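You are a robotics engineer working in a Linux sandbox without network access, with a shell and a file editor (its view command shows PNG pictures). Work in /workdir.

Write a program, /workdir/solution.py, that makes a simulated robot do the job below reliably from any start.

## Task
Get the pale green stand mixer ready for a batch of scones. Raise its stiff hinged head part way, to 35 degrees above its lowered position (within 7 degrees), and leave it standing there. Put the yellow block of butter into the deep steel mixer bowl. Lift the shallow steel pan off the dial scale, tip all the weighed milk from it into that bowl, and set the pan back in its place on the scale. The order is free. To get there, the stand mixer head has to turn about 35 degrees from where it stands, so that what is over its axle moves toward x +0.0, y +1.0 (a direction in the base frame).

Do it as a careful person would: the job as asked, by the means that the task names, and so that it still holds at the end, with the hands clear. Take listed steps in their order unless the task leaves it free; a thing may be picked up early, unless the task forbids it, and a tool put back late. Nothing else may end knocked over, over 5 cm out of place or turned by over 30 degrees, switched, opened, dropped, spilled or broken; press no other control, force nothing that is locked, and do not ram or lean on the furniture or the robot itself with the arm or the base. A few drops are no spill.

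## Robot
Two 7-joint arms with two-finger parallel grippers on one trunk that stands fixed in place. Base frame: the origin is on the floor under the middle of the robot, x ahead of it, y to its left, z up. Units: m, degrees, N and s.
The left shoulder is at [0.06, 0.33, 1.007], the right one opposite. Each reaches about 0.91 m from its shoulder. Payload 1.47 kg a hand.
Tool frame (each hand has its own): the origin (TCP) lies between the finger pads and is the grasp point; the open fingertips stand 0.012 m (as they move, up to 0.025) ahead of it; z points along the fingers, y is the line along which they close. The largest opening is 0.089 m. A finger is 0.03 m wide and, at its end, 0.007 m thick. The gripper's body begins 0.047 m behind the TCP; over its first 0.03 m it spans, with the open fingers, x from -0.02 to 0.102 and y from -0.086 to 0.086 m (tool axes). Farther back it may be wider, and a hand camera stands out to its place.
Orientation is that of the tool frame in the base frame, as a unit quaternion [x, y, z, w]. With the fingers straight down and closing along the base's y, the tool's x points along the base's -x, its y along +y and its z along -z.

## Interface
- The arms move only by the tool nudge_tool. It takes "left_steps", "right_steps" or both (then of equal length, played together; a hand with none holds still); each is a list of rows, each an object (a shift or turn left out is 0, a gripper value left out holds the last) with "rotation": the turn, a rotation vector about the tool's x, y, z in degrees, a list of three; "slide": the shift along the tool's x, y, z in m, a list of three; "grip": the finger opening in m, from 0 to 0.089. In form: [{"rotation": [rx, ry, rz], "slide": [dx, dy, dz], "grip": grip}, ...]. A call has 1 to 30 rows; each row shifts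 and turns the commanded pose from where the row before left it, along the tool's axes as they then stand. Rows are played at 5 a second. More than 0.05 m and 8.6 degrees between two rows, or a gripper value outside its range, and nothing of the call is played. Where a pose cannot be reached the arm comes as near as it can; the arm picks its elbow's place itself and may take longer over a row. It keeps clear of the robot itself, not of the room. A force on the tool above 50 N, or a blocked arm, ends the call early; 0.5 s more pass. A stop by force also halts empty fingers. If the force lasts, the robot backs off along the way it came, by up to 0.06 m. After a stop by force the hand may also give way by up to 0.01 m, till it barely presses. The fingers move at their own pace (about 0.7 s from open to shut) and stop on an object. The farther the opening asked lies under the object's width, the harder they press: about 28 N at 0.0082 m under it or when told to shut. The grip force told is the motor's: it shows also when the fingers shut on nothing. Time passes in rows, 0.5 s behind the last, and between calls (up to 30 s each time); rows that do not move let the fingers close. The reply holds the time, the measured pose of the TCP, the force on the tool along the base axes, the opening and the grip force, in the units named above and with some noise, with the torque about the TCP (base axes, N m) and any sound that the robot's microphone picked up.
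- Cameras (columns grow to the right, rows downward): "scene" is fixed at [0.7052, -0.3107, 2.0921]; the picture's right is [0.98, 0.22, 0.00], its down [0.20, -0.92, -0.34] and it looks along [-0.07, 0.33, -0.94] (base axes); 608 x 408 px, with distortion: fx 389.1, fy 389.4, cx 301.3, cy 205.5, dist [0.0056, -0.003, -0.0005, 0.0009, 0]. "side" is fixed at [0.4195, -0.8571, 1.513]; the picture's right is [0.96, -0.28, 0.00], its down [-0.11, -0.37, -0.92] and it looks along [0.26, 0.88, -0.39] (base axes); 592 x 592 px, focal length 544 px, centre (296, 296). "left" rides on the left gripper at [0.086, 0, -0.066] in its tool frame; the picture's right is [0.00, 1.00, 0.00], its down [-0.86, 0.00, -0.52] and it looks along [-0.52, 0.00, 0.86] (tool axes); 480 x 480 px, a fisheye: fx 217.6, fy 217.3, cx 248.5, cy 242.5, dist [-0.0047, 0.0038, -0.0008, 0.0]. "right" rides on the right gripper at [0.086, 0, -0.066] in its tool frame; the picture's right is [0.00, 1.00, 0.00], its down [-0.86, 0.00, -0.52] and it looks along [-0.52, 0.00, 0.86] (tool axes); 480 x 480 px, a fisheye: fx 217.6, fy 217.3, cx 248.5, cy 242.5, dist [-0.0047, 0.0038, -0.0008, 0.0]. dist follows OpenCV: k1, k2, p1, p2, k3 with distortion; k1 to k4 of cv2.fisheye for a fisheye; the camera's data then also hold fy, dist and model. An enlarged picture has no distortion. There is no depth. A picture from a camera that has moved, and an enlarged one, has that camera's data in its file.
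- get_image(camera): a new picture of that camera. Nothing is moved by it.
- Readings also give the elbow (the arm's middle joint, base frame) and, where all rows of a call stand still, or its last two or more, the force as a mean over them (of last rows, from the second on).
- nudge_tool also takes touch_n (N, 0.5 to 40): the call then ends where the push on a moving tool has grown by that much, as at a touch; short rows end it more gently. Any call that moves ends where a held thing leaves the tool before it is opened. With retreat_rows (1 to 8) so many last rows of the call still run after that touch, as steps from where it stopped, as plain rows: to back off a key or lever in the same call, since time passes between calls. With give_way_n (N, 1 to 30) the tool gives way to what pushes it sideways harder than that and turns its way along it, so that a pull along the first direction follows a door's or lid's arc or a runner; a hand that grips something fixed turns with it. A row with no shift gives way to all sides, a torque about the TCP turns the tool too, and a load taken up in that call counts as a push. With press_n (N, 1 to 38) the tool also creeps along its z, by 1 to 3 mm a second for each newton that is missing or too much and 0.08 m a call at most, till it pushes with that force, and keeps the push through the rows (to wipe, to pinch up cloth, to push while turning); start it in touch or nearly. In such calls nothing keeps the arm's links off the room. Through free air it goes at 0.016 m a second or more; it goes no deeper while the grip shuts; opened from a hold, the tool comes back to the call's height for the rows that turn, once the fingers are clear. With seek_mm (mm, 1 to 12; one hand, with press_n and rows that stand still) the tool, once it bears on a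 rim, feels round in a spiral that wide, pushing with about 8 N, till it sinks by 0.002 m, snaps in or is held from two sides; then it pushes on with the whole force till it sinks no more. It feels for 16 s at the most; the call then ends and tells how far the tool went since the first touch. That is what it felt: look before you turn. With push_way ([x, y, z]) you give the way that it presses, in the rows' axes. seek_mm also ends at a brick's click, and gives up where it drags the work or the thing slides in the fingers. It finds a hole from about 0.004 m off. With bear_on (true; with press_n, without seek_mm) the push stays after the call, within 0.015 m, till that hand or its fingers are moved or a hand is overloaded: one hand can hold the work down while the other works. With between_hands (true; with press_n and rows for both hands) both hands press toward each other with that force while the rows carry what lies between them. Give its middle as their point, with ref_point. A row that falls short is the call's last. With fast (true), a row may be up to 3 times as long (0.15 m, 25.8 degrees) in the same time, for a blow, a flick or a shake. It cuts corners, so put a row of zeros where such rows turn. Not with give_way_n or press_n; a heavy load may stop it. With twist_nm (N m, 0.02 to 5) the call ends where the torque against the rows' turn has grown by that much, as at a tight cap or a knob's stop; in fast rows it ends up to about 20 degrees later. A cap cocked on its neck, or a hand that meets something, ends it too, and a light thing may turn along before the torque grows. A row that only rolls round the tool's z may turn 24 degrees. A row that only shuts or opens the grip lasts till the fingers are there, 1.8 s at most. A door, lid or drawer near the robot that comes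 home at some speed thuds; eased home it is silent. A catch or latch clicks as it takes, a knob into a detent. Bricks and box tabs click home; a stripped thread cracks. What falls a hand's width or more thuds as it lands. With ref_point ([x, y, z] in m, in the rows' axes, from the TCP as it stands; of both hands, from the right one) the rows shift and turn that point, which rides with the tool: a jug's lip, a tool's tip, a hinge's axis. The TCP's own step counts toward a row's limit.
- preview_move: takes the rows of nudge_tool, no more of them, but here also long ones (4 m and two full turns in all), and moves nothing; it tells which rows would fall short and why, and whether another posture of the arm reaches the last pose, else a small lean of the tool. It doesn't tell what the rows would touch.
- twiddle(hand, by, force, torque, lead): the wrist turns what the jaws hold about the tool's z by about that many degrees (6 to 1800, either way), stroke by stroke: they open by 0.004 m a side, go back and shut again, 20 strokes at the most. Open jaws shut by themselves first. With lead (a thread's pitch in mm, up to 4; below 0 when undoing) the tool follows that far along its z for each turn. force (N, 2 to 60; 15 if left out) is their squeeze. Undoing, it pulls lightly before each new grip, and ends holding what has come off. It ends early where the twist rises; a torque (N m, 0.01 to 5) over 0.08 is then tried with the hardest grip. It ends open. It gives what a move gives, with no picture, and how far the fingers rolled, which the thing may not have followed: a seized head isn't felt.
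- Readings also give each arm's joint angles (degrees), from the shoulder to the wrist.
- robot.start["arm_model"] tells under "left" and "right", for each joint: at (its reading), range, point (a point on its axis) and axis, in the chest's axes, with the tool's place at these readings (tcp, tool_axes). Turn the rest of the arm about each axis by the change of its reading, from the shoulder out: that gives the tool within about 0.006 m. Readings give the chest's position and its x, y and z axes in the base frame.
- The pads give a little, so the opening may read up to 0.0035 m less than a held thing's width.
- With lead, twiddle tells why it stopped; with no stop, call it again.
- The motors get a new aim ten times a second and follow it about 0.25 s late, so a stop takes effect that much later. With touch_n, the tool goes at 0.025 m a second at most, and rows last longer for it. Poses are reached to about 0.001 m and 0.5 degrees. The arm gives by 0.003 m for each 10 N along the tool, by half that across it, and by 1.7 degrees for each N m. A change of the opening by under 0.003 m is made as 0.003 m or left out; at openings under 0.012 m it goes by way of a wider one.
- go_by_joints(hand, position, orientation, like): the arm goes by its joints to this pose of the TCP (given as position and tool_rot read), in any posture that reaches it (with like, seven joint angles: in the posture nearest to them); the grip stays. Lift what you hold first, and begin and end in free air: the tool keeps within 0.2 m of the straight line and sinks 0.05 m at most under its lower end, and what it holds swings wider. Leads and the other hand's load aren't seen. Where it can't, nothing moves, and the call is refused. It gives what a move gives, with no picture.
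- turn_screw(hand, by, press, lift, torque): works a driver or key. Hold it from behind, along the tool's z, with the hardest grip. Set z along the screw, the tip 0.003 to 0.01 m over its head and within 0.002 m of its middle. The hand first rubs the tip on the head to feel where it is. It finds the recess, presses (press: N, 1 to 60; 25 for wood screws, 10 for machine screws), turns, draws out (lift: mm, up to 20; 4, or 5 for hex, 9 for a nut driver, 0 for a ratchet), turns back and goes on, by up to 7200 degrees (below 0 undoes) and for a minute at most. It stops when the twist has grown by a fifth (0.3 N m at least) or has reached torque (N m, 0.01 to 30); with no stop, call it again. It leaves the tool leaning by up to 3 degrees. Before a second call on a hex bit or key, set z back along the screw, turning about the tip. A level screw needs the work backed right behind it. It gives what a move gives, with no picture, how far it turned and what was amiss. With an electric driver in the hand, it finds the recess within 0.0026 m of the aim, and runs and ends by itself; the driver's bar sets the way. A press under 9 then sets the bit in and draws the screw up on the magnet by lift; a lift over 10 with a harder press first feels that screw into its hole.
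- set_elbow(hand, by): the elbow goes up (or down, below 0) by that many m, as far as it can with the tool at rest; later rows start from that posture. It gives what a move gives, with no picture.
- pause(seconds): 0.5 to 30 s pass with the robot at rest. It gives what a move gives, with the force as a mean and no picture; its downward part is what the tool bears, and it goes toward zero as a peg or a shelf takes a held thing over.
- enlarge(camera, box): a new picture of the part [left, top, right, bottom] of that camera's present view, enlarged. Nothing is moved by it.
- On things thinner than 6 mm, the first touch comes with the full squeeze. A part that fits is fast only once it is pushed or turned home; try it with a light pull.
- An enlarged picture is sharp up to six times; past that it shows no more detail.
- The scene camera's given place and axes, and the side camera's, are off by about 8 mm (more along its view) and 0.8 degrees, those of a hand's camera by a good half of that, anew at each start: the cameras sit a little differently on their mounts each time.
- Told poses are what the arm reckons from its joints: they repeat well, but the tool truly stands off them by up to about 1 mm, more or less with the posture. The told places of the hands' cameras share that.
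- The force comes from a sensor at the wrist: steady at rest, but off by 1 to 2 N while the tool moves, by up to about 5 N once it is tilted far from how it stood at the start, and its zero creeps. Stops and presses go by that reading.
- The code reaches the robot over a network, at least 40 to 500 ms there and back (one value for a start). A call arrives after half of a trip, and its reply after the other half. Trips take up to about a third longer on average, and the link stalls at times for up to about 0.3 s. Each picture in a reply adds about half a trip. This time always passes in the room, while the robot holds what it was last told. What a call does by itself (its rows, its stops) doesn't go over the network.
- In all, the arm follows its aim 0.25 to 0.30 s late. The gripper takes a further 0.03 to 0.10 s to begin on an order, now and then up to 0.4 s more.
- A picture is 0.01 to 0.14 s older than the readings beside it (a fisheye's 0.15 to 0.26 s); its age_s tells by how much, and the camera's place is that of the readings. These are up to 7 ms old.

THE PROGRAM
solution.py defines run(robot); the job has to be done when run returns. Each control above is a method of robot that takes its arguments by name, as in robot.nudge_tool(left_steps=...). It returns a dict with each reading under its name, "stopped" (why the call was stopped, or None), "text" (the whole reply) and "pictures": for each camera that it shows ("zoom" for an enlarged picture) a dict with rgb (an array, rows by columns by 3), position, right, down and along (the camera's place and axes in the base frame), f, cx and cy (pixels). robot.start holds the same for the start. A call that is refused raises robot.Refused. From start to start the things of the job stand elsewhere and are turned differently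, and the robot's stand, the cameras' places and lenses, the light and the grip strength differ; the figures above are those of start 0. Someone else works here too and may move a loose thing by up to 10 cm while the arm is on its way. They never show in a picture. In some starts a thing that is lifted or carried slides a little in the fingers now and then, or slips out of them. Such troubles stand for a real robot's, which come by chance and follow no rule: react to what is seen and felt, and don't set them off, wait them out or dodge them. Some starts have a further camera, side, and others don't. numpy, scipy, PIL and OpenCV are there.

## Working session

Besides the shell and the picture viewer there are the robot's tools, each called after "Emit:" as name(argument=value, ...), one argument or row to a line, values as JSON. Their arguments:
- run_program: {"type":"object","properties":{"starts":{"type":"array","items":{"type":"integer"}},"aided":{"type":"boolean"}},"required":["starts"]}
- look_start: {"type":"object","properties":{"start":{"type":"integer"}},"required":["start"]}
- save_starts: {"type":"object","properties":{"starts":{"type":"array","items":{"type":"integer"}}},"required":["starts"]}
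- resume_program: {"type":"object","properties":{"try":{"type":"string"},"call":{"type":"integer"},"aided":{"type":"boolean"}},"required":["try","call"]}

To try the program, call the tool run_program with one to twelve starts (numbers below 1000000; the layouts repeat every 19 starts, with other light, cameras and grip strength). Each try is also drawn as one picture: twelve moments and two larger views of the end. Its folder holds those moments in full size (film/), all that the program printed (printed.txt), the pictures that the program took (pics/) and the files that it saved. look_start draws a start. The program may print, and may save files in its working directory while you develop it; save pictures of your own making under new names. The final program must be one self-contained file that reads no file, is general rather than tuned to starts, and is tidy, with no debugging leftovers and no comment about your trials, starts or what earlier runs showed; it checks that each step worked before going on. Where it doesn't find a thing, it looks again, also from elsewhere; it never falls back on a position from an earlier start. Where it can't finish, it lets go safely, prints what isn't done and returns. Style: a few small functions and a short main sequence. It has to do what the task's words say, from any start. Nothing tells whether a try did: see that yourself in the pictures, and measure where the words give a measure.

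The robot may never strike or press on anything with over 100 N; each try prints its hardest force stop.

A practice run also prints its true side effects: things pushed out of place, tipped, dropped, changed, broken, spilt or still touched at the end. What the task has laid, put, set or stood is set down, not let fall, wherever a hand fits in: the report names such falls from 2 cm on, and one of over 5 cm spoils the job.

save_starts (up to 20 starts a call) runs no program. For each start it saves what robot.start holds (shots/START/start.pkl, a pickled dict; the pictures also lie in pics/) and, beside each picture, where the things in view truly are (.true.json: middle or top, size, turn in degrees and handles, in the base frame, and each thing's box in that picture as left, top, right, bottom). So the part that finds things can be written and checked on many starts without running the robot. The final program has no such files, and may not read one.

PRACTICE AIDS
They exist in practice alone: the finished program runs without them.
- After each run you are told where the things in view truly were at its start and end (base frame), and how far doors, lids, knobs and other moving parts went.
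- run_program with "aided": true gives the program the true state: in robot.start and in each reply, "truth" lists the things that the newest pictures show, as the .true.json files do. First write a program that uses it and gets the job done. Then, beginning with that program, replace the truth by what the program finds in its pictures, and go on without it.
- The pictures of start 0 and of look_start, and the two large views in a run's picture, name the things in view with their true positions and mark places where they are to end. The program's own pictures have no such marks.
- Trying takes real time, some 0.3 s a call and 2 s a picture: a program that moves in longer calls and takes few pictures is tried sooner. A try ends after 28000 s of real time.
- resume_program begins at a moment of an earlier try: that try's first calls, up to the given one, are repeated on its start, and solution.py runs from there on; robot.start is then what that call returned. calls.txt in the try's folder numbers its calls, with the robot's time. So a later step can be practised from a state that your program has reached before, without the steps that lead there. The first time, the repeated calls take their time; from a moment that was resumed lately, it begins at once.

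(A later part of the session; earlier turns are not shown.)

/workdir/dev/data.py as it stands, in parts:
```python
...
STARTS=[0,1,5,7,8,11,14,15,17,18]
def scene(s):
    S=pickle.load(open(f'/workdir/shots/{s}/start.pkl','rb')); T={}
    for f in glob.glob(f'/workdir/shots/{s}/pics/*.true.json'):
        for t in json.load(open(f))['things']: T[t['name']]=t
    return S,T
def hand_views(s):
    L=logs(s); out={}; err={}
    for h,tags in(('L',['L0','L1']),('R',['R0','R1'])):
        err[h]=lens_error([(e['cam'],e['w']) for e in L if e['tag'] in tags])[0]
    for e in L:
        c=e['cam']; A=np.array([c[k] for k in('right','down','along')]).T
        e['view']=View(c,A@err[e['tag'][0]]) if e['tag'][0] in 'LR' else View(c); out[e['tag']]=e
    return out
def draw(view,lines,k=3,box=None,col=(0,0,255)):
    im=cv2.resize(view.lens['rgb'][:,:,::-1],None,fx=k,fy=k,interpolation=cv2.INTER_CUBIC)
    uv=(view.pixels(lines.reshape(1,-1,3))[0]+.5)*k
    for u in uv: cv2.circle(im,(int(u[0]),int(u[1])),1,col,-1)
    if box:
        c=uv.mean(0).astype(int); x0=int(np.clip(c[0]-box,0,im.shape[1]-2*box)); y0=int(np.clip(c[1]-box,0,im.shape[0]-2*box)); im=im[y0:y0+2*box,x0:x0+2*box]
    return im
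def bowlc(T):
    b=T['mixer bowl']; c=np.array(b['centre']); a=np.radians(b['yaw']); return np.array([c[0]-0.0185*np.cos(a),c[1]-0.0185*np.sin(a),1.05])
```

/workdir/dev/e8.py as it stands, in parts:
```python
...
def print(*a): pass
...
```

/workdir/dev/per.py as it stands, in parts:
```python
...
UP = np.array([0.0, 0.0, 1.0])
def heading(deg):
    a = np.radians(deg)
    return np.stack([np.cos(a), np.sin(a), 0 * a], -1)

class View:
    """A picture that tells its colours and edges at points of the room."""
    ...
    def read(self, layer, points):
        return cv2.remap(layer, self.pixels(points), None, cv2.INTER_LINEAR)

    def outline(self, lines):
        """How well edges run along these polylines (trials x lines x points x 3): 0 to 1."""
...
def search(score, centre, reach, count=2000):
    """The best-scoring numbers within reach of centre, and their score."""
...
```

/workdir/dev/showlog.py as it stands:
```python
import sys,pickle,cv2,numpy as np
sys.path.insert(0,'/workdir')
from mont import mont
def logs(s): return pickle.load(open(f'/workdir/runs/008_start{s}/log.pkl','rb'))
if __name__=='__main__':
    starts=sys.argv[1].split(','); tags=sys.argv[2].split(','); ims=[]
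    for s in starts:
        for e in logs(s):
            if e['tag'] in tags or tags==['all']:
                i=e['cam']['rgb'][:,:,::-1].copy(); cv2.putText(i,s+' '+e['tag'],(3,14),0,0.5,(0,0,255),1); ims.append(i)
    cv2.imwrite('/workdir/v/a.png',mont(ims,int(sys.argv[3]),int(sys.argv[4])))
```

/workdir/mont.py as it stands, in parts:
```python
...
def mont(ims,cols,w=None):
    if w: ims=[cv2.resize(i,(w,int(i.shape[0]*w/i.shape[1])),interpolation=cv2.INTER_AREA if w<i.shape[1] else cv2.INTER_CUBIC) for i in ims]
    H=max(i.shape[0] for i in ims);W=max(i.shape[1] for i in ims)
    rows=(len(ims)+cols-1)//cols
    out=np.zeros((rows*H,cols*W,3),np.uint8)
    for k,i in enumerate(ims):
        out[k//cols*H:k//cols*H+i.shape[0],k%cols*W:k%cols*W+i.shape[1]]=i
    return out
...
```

View /workdir/v/a.png

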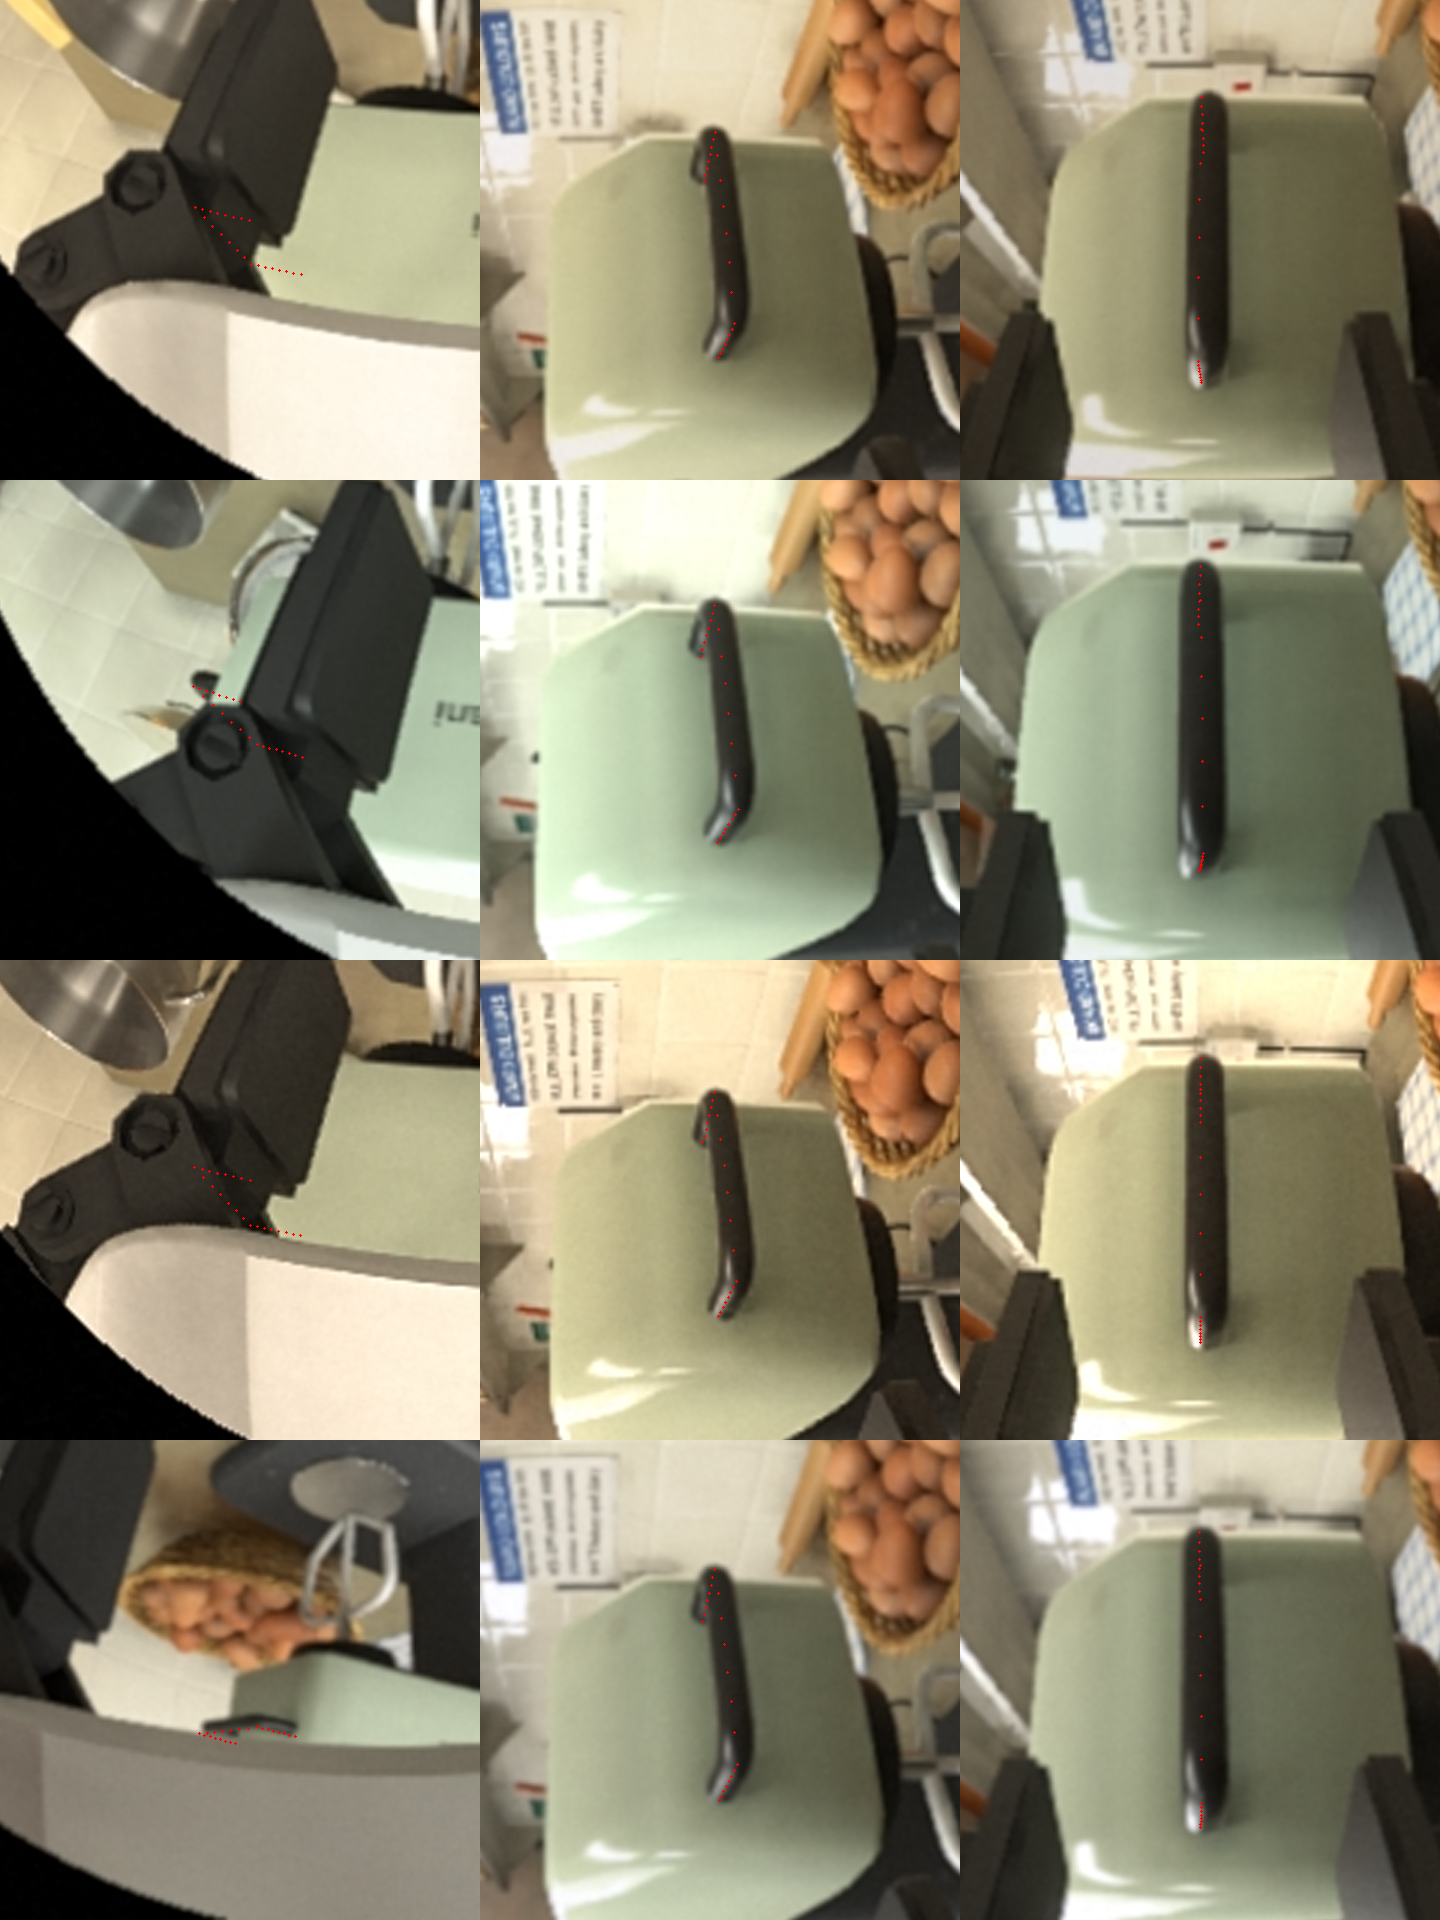

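```bash
cd /workdir && cat >> dev/per.py <<'E'

COUNTER = 0.9
BUTTER = np.array([0.1, 0.055, 0.036])
BOWL_R, BOWL_Z = 0.099, COUNTER + 0.15
PAN_R, PAN_Z = 0.138, COUNTER + 0.267
HANDLE_Z = COUNTER + 0.288
YELLOW = (78, 1, 46), (30, 9, 14)
PALE_GREEN = (78, -9, 18), (22, 6, 14)
DARK = (15, 0, 5), (22, 20, 20)
GREY = (45, 0, 8), (30, 10, 14)
WHITE = (92, -2, 16), (18, 10, 18)

def like(view, points, colour):
    lab = view.read(view.lab, points.reshape(len(points), -1, 3))
    return np.exp(-(((lab - np.float32(colour[0])) / np.float32(colour[1])) ** 2).sum(-1)).mean(1)
View.like = like

def placed(points, poses):
    """Points of a thing, put at each of the poses (x, y, z, yaw)."""
    ahead = heading(poses[:, 3])
    axes = np.stack([ahead, np.cross(UP, ahead), 0 * ahead + UP], 1)
    return (points.reshape(-1, 3) @ axes + poses[:, None, :3]).reshape(len(poses), *points.shape)

def strokes(ends, count=7):
    ends = np.array(ends, float)
    return np.linspace(ends[:, 0], ends[:, 1], count, axis=1)

def ring(radius, z=0.0, count=49):
    return (radius * heading(np.linspace(0, 360, count)) + z * UP)[None]

def head_score(view, poses):
    grille = [[(x, -.035, .062), (x, .035, .062)] for x in (.235, .265, .295)]
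    sides = [[(.1, y, .058), (.32, y, .058)] for y in (-.058, .058)] + [[(.34, -.045, .058), (.34, .045, .058)]]
    top = strokes([[(.04, y, .06), (.2, y, .06)] for y in (-.035, .035)], 5)
    around = strokes([[(.04, y, .06), (.3, y, .06)] for y in (-.11, .11)] + [[(-.05, -.04, 0), (-.05, .04, 0)]], 3)
    return (view.outline(placed(strokes(grille + sides), poses))
            + view.like(placed(top, poses), PALE_GREEN) - view.like(placed(around, poses), PALE_GREEN)) / 2

def handle_score(view, poses, swing=lambda p: p):
    bar = [[(0, -.03, 0), (0, 0, 0)], [(0, 0, 0), (0, .03, 0)]] + [[(.006, y, 0), (.026, y, 0)] for y in (-.035, .035)]
    middle = swing(placed(strokes(bar), poses))
    across = np.cross(np.gradient(middle, axis=2), middle - view.eye)
    across /= np.linalg.norm(across, axis=-1, keepdims=True)
    beside = np.concatenate([middle + .011 * across, middle - .011 * across], 1)
    edges = np.concatenate([middle + .0052 * across, middle - .0052 * across], 1)
    return (view.outline(edges) + view.like(middle, DARK) - view.like(beside, DARK)) / 2

def butter_score(view, poses, size=BUTTER):
    corners = np.array([[1, 1, 0], [-1, 1, 0], [-1, -1, 0], [1, -1, 0], [1, 1, 0]]) * size / 2
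    sides = placed(strokes(np.stack([corners[:-1], corners[1:]], 1), 11)[:, 1:-1], poses)
    outward = sides[:, :, 4:5] - poses[:, None, None, :3]
    outward /= np.linalg.norm(outward, axis=-1, keepdims=True)
    faces_us = (outward * (view.eye - sides[:, :, 4:5])).sum(-1, keepdims=True) > 0
    edges = sides + np.where(faces_us, -1, 1) * (size[2] / 2 - .002) * UP
    inside = edges[:, :, ::2] - .008 * outward
    return (view.outline(edges) + view.like(inside, YELLOW) - view.like(inside + .016 * outward, YELLOW)) / 2

def bowl_score(view, poses):
    return view.outline(placed(ring(BOWL_R), poses)) * .75 + view.like(placed(ring(.088, -.01, 13), poses), GREY) * .25

def pan_score(view, poses):
    return view.outline(placed(ring(PAN_R), poses)) * .75 + view.like(placed(ring(.06, -.03, 13), poses), WHITE) * .25
E
cat > dev/t5.py <<'E'
from data import *
def second(f,centre,reach,best,far):
    g=lambda t: f(t)-(np.linalg.norm(t[:,:2]-best[:2],axis=1)<far)
    return search(g,centre,reach,30000)[1]
for s in range(19):
    S,T=scene(s); v=View(S['pictures']['scene']); line='%2d '%s; t0=time.time()
    h=T['stand mixer head']; back=np.cross(h['axis'],UP); b=T['butter']; p=T['scale pan']['centre']
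    for f,z,yr,true in((head_score,HANDLE_Z,180,[*h['handles'][0],np.degrees(np.arctan2(back[1],back[0]))]),(butter_score,.918,90,[*b['centre'],b['yaw']]),(bowl_score,BOWL_Z,0,[*bowlc(T),0]),(pan_score,PAN_Z,0,[*p,0])):
        c,r=np.array([.65,0,z,0]),[.4,.6,0,yr]
        x,sc=search(lambda t:f(v,t),c,r,30000); e=x-true; e[3]=(e[3]+max(yr,1))%max(2*yr,2)-max(yr,1)
        line+='| %4.0f %4.0f %5.1f  %.2f (%.2f) '%(e[0]*1000,e[1]*1000,e[3],sc,second(lambda t:f(v,t),c,r,x,0.08))
    print(line,'%.1f'%(time.time()-t0))
E
python3 dev/t5.py
```

```text
 0 |    1  -22   0.4  0.77 (0.60) |    2  -18   0.4  0.84 (0.18) |    3  -18   0.0  0.65 (0.45) |    4  -11   0.0  0.68 (0.34)  1.3
 1 |   -0   -8  -0.5  0.69 (0.52) |   -1  -11  -1.7  0.61 (0.25) |    2   -6   0.0  0.64 (0.44) |    3   -9   0.0  0.67 (0.29)  1.2
 2 |    7  -24   0.1  0.82 (0.56) |   13  -23  -1.7  0.69 (0.26) |   16  -17   0.0  0.61 (0.45) |   10  -14   0.0  0.63 (0.30)  1.2
 3 |   12  -13  -0.4  0.75 (0.54) |   27   -2  -1.4  0.80 (0.21) |   28   -3   0.0  0.67 (0.45) |   21    1   0.0  0.60 (0.34)  1.3
 4 |  -12    3  -2.6  0.74 (0.63) |   -9    1  -1.8  0.80 (0.22) |    1    8   0.0  0.66 (0.45) |   -3    1   0.0  0.66 (0.37)  1.2
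 5 |    6  -14  -0.9  0.69 (0.54) |   16  -15  -5.5  0.77 (0.21) |   18  -11   0.0  0.69 (0.45) |   17   -8   0.0  0.62 (0.34)  1.3
 6 |  -18    1  -0.5  0.79 (0.57) |  -21   -5   2.4  0.65 (0.21) |  -14    1   0.0  0.66 (0.45) |  -14   -2   0.0  0.64 (0.37)  1.2
 7 |  -16   22   0.4  0.76 (0.56) |  -11   25   2.8  0.74 (0.21) |   -6   23   0.0  0.64 (0.46) |   -8   25   0.0  0.62 (0.40)  1.2
 8 |  -18    1   1.0  0.73 (0.53) |   -7   10   0.4  0.72 (0.24) |   -3    7   0.0  0.60 (0.45) |  -11   15   0.0  0.64 (0.35)  1.2
 9 |   16   -0   1.5  0.63 (0.48) |    7   15   2.3  0.71 (0.28) |   15   13   0.0  0.63 (0.42) |    7   11   0.0  0.62 (0.30)  1.2
10 |  -14   11   0.2  0.71 (0.54) |  -17   15  -0.2  0.78 (0.22) |   -9   17   0.0  0.64 (0.45) |  -13   15   0.0  0.62 (0.34)  1.2
11 |  -10   -4   0.1  0.81 (0.65) |    1    2   2.3  0.69 (0.21) |    5   -2   0.0  0.64 (0.43) |   -0    4   0.0  0.66 (0.32)  1.2
12 |  -10  -17  -0.6  0.70 (0.48) |  -20  -11   1.3  0.48 (0.26) |   -8   -7   0.0  0.60 (0.46) |  -11  -11   0.0  0.65 (0.29)  1.2
13 |   -4    0  -1.1  0.69 (0.50) |  -11   -4  -2.6  0.78 (0.20) |   -2   -1   0.0  0.67 (0.45) |    0   -7   0.0  0.59 (0.37)  1.2
14 |  -10    3   0.5  0.65 (0.48) |    4   12   0.0  0.51 (0.19) |    4    9   0.0  0.60 (0.48) |   -2   16   0.0  0.53 (0.33)  1.2
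15 |  -12    9  -2.6  0.65 (0.65) |   -4   20  -1.2  0.81 (0.22) |   -0   18   0.0  0.65 (0.46) |   -6   17   0.0  0.68 (0.30)  1.2
16 |  -15  -21   0.8  0.72 (0.56) |  -11   -8   1.3  0.65 (0.23) |  -11   -7   0.0  0.74 (0.42) |  -14   -3   0.0  0.60 (0.36)  1.2
17 |   -4   -2  -0.8  0.75 (0.54) |   -6   -7  -0.8  0.72 (0.22) |    5   -3   0.0  0.64 (0.44) |    3   -8   0.0  0.59 (0.37)  1.2
18 |    3   -3  -1.0  0.74 (0.55) |    5   -0  -1.6  0.65 (0.20) |   10   -1   0.0  0.62 (0.45) |    5   -3   0.0  0.51 (0.31)  1.3
```

```bash
cd /workdir && cat > dev/t6.py <<'E'
from data import *
import pickle
def rep(name,f,true,reach,count=6000,off=None):
    c=np.array(true,float)+np.array(reach)*np.random.default_rng(1).uniform(-.6,.6,4)
    x,sc=search(f,c,reach,count); e=(x-true)*[1000,1000,1000,1]; ALL.setdefault(name,[]).append([*e,sc])
    return '%s %s %.2f'%(name,e,sc)
ALL={}
for s in STARTS:
    V=hand_views(s); h=scene(s)[1]['stand mixer head']; back=np.cross(h['axis'],UP); H=[*h['handles'][0],np.degrees(np.arctan2(back[1],back[0]))]
    out=[]
    for tags,r in((['L1'],[.05,.05,0,0]),(['L1'],[.05,.05,.02,0]),(['L1','L2'],[.015,.015,.01,0]),(['L1','L2'],[.015,.015,.01,8])):
        out.append(rep('H'+''.join(tags)+str(np.count_nonzero(r)),lambda t:np.mean([handle_score(V[k]['view'],t) for k in tags],0),H,r))
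    for tag in('R1','Rb0.17','Rb0.07','Rheld0'):
        b=V[tag]['truth']['butter']
        for r in ([.11,.11,0,20],[.01,.01,.02,5]):
            out.append(rep('b'+tag+str(np.count_nonzero(r)),lambda t:butter_score(V[tag]['view'],t),[*b['centre'],b['yaw']],r,20000))
    for tag in('Rbowl1.16','Rbowl1.10','Rout','Rp4','Rp5'):
        if tag in V and 'mixer bowl' in V[tag]['truth'] and V[tag]['truth']['mixer bowl']['tilt']<3:
            for r in ([.12,.12,0,0],[.01,.01,.02,0]):
                out.append(rep('B'+tag+str(np.count_nonzero(r)),lambda t:bowl_score(V[tag]['view'],t),[*bowlc(V[tag]['truth']),0],r))
    for tags in(['Rp0'],['Rp1'],['Rp0','Rp1'],['Rp2'],['Rp8']):
        p=V[tags[0]]['truth']['scale pan']
        for r in ([.05,.05,0,0],[.04,.04,.015,0]):
            out.append(rep('P'+''.join(tags)+str(np.count_nonzero(r)),lambda t:np.mean([pan_score(V[k]['view'],t) for k in tags],0),[*p['centre'][:2],p['foot_top_z'][1]-.002,0],r))
for k,v in ALL.items():
    v=np.array(v); print('%-14s'%k,'median',np.median(v[:,:4],0),'sd',v[:,:4].std(0),'max',np.abs(v[:,:4]).max(0),'score',(v[:,4]*100).round().astype(int))
E
python3 dev/t6.py
```

```text
HL12           median [-2.5 -2.8  0.   0. ] sd [1.5 2.9 0.  0. ] max [6.4 8.3 0.  0. ] score [68 64 64 65 67 65 62 66 68 66]
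HL13           median [ 1.5  5.5 -1.9  0. ] sd [12.4 29.4  7.5  0. ] max [33.2 80.3 23.   0. ] score [69 68 67 68 68 66 63 71 68 66]
HL1L23         median [ 0.5  2.6 -1.4  0. ] sd [1.  2.6 0.5 0. ] max [2.8 5.9 2.2 0. ] score [71 68 70 69 70 68 65 70 70 70]
HL1L24         median [ 6.3  0.4 -0.9 12.5] sd [3.6 3.3 0.5 5. ] max [10.7  6.7  2.  15.7] score [72 69 71 70 72 69 65 72 70 71]
bR13           median [-1.8 -0.8  0.  -0.7] sd [2.9 1.4 0.  0.9] max [4.9 3.1 0.  1.6] score [73 65 61 77 66 52 82 46 67 76]
bR14           median [  0.1  -1.3 -13.3  -0.7] sd [5.2 4.2 7.9 1.3] max [11.2  8.3 21.8  2.6] score [73 67 61 78 67 59 85 46 70 80]
bRb0.173       median [-0.1  0.2  0.   0.1] sd [1.6 1.2 0.  0.8] max [2.6 2.1 0.  1.6] score [81 77 53 70 73 83 79 55 63 55]
bRb0.174       median [ -3.2  -1.1 -11.2   0.1] sd [2.9 2.3 3.  0.5] max [ 7.   5.8 15.4  0.9] score [83 78 57 74 77 87 84 58 68 63]
bRb0.073       median [-0.9 -0.   0.  -0. ] sd [1.6 1.6 0.  0.9] max [3.4 3.6 0.  2.4] score [69 68 47 61 52 74 69 61 60 46]
bRb0.074       median [-2.2 -1.2 -5.5 -0.1] sd [3.1 2.3 2.7 0.6] max [10.8  7.7 13.1  1.1] score [77 75 58 71 61 80 80 67 71 54]
bRheld03       median [-1.   0.3  0.   0.2] sd [4.  6.3 0.  1.3] max [ 6.5 13.1  0.   4. ] score [43 46 34 38 42 50 35 38 40 36]
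bRheld04       median [-7.3 -3.1 -7.2 -0.1] sd [5.5 3.7 2.7 0.5] max [15.5 10.4 11.1  1.5] score [57 53 48 41 37 59 50 55 54 40]
BRbowl1.162    median [-1.9 -0.5  0.   0. ] sd [1.  0.9 0.  0. ] max [3.7 2.2 0.  0. ] score [50 56 51 48 49 59 60 46 48]
BRbowl1.163    median [-1.5 -0.7 -2.7  0. ] sd [1.1 1.1 2.3 0. ] max [3.1 2.3 8.1 0. ] score [52 57 54 48 50 68 64 47 49]
BRbowl1.102    median [-1.5 -0.6  0.   0. ] sd [2.  1.3 0.  0. ] max [4.9 4.4 0.  0. ] score [56 58 39 46 52 42 53 51 50]
BRbowl1.103    median [-0.7 -0.8 -2.9  0. ] sd [1.8 1.3 1.9 0. ] max [3.9 4.3 6.7 0. ] score [57 59 53 49 52 64 56 58 53]
BRout2         median [-0.8 -0.2  0.   0. ] sd [0.8 1.3 0.  0. ] max [2.5 2.1 0.  0. ] score [62 67 57 60 56 69 62 65]
BRout3         median [-0.6 -1.  -2.3  0. ] sd [0.9 0.9 1.1 0. ] max [2.2 2.1 4.3 0. ] score [63 68 64 63 59 71 67 67]
BRp42          median [-1.6 -2.   0.   0. ] sd [3.4 2.3 0.  0. ] max [6.5 6.9 0.  0. ] score [47 55 52 51 37 43 39 52]
BRp43          median [ 1.   0.6 -3.3  0. ] sd [3.  2.8 5.8 0. ] max [ 6.8  6.2 14.   0. ] score [47 55 52 52 39 48 43 53]
BRp52          median [-0.4 -4.4  0.   0. ] sd [44.7 16.3  0.   0. ] max [134.2  52.3   0.    0. ] score [27 32 32 33 28 29 32 32]
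BRp53          median [-1.1 -4.4  0.5  0. ] sd [3.9 2.8 3.7 0. ] max [10.   6.8  7.2  0. ] score [27 33 32 33 25 30 33 32]
PRp02          median [-1.9 -1.2  0.   0. ] sd [2.6 1.7 0.  0. ] max [5.9 3.7 0.  0. ] score [57 58 54 55 60 54 57 57 63 62]
PRp03          median [-2.9 -1.6  2.5  0. ] sd [1.5 1.8 2.4 0. ] max [4.8 3.9 4.8 0. ] score [59 60 55 56 63 57 59 58 63 62]
PRp12          median [-0.9 -1.   0.   0. ] sd [2.5 1.2 0.  0. ] max [5.8 2.6 0.  0. ] score [56 46 50 40 57 55 44 41 51 55]
PRp13          median [ 0.6 -0.5 -1.5  0. ] sd [1.3 1.5 2.2 0. ] max [3.7 3.1 5.6 0. ] score [56 47 50 40 60 57 54 50 55 56]
PRp0Rp12       median [-1.5 -1.3  0.   0. ] sd [2.5 1.2 0.  0. ] max [5.9 2.9 0.  0. ] score [56 52 52 47 58 54 49 49 57 57]
PRp0Rp13       median [-0.8 -1.3 -0.5  0. ] sd [1.3 1.1 2.1 0. ] max [2.8 2.9 4.4 0. ] score [56 52 52 47 59 56 55 53 58 58]
PRp22          median [ 0.6 -1.4  0.   0. ] sd [5.5 6.  0.  0. ] max [12.9 15.6  0.   0. ] score [48 43 43 45 50 52 44 39 48 54]
PRp23          median [ 1.5  0.4 -1.   0. ] sd [1.3 1.5 2.2 0. ] max [4.3 2.6 4.5 0. ] score [48 45 45 45 50 54 53 49 52 56]
PRp82          median [-0.4 -2.2  0.   0. ] sd [3.8 3.4 0.  0. ] max [10.9 11.4  0.   0. ] score [38 50 41 30 45 34 36 43 47 37]
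PRp83          median [-0.1 -1.3 -0.3  0. ] sd [1.  1.8 2.8 0. ] max [2.3 3.5 6.9 0. ] score [39 51 41 30 45 36 48 47 48 40]
```

```bash
cd /workdir && cat > dev/t7.py <<'E'
from data import *
import per
from scipy.optimize import minimize
res=[]
for s in (0,1,5,7,11,17,18):
    V=hand_views(s)
    items=[(V[t]['view'],'b',bowlc(V[t]['truth'])) for t in('Rbowl1.16','Rbowl1.10','Rout','Rp4')]+[(V[t]['view'],'p',np.array([*V[t]['truth']['scale pan']['centre'][:2],V[t]['truth']['scale pan']['centre'][2]+.021])) for t in('Rp0','Rp1','Rp2')]
    def f(T):
        out=0
        for v,k,c in items:
            r=(BOWL_R+T[:,3] if k=='b' else PAN_R+T[:,4])[:,None,None,None]
            P=ring(1)[None]*r+c-(T[:,:3]@v.axes.T)[:,None,None]+(T[:,5,None,None,None]*UP if k=='p' else 0)
            out=out+v.outline(P)
        return out/len(items)
    x,sc=search(f,0,[.004,.004,.006,.003,.003,.003],10000); print(s,x*1000,round(sc,2),V['Rp0']['truth']['scale pan']); res.append(x)
print(np.mean(res,0)*1000,np.std(res,0)*1000)
E
python3 dev/t7.py
cat > dev/t8.py <<'E'
from data import *
ims=[]
for s in (0,5,15,18):
    V=hand_views(s)
    for tag in('Rb0.17','Rb0.07','Rheld0'):
        b=V[tag]['truth']['butter']; size=BUTTER
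        corners = np.array([[1, 1, 0], [-1, 1, 0], [-1, -1, 0], [1, -1, 0], [1, 1, 0]]) * size / 2
        L=placed(strokes(np.stack([corners[:-1], corners[1:]], 1), 11),np.array([[*b['centre'],b['yaw']]]))
        ims.append(draw(V[tag]['view'],np.r_[L+.018*UP,L-.018*UP],2,240))
cv2.imwrite('v/a.png',mont(ims,3))
E
python3 dev/t8.py
```

```text
0 [ 0.1  1.1 -1.7 -0.3  0.4  0.7] 0.49 {'name': 'scale pan', 'centre': [0.872, -0.038, 1.147], 'size': [0.278, 0.271, 0.046], 'yaw': -180.0, 'tilt': 0, 'foot_top_z': [1.124, 1.169]}
1 [ 0.5 -0.8  0.2 -1.3 -0.7 -0.4] 0.52 {'name': 'scale pan', 'centre': [0.872, -0.088, 1.147], 'size': [0.278, 0.271, 0.046], 'yaw': -180.0, 'tilt': 0, 'foot_top_z': [1.124, 1.169]}
5 [-0.2 -0.4 -5.1 -0.5  2.6 -0. ] 0.49 {'name': 'scale pan', 'centre': [0.872, -0.038, 1.147], 'size': [0.278, 0.271, 0.046], 'yaw': -180.0, 'tilt': 0, 'foot_top_z': [1.124, 1.169]}
7 [-0.8 -0.8 -1.5 -0.6  2.  -1.4] 0.49 {'name': 'scale pan', 'centre': [0.872, 0.012, 1.147], 'size': [0.278, 0.271, 0.046], 'yaw': -180.0, 'tilt': 0, 'foot_top_z': [1.124, 1.169]}
11 [-0.2 -0.4  0.4 -1.  -1.1  0.5] 0.44 {'name': 'scale pan', 'centre': [0.802, -0.148, 1.147], 'size': [0.278, 0.271, 0.046], 'yaw': 135.0, 'tilt': 0, 'foot_top_z': [1.124, 1.169]}
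17 [ 0.7  0.6 -5.8  1.3  2.5 -0.6] 0.48 {'name': 'scale pan', 'centre': [0.872, 0.012, 1.147], 'size': [0.278, 0.271, 0.046], 'yaw': -180.0, 'tilt': 0, 'foot_top_z': [1.124, 1.169]}
18 [-0.   1.  -4.3  1.4  1.   0. ] 0.51 {'name': 'scale pan', 'centre': [0.872, -0.038, 1.147], 'size': [0.278, 0.271, 0.046], 'yaw': -180.0, 'tilt': 0, 'foot_top_z': [1.124, 1.169]}
[ 0.   0.  -2.5 -0.1  1.  -0.2] [0.5 0.8 2.3 1.  1.4 0.7]
```

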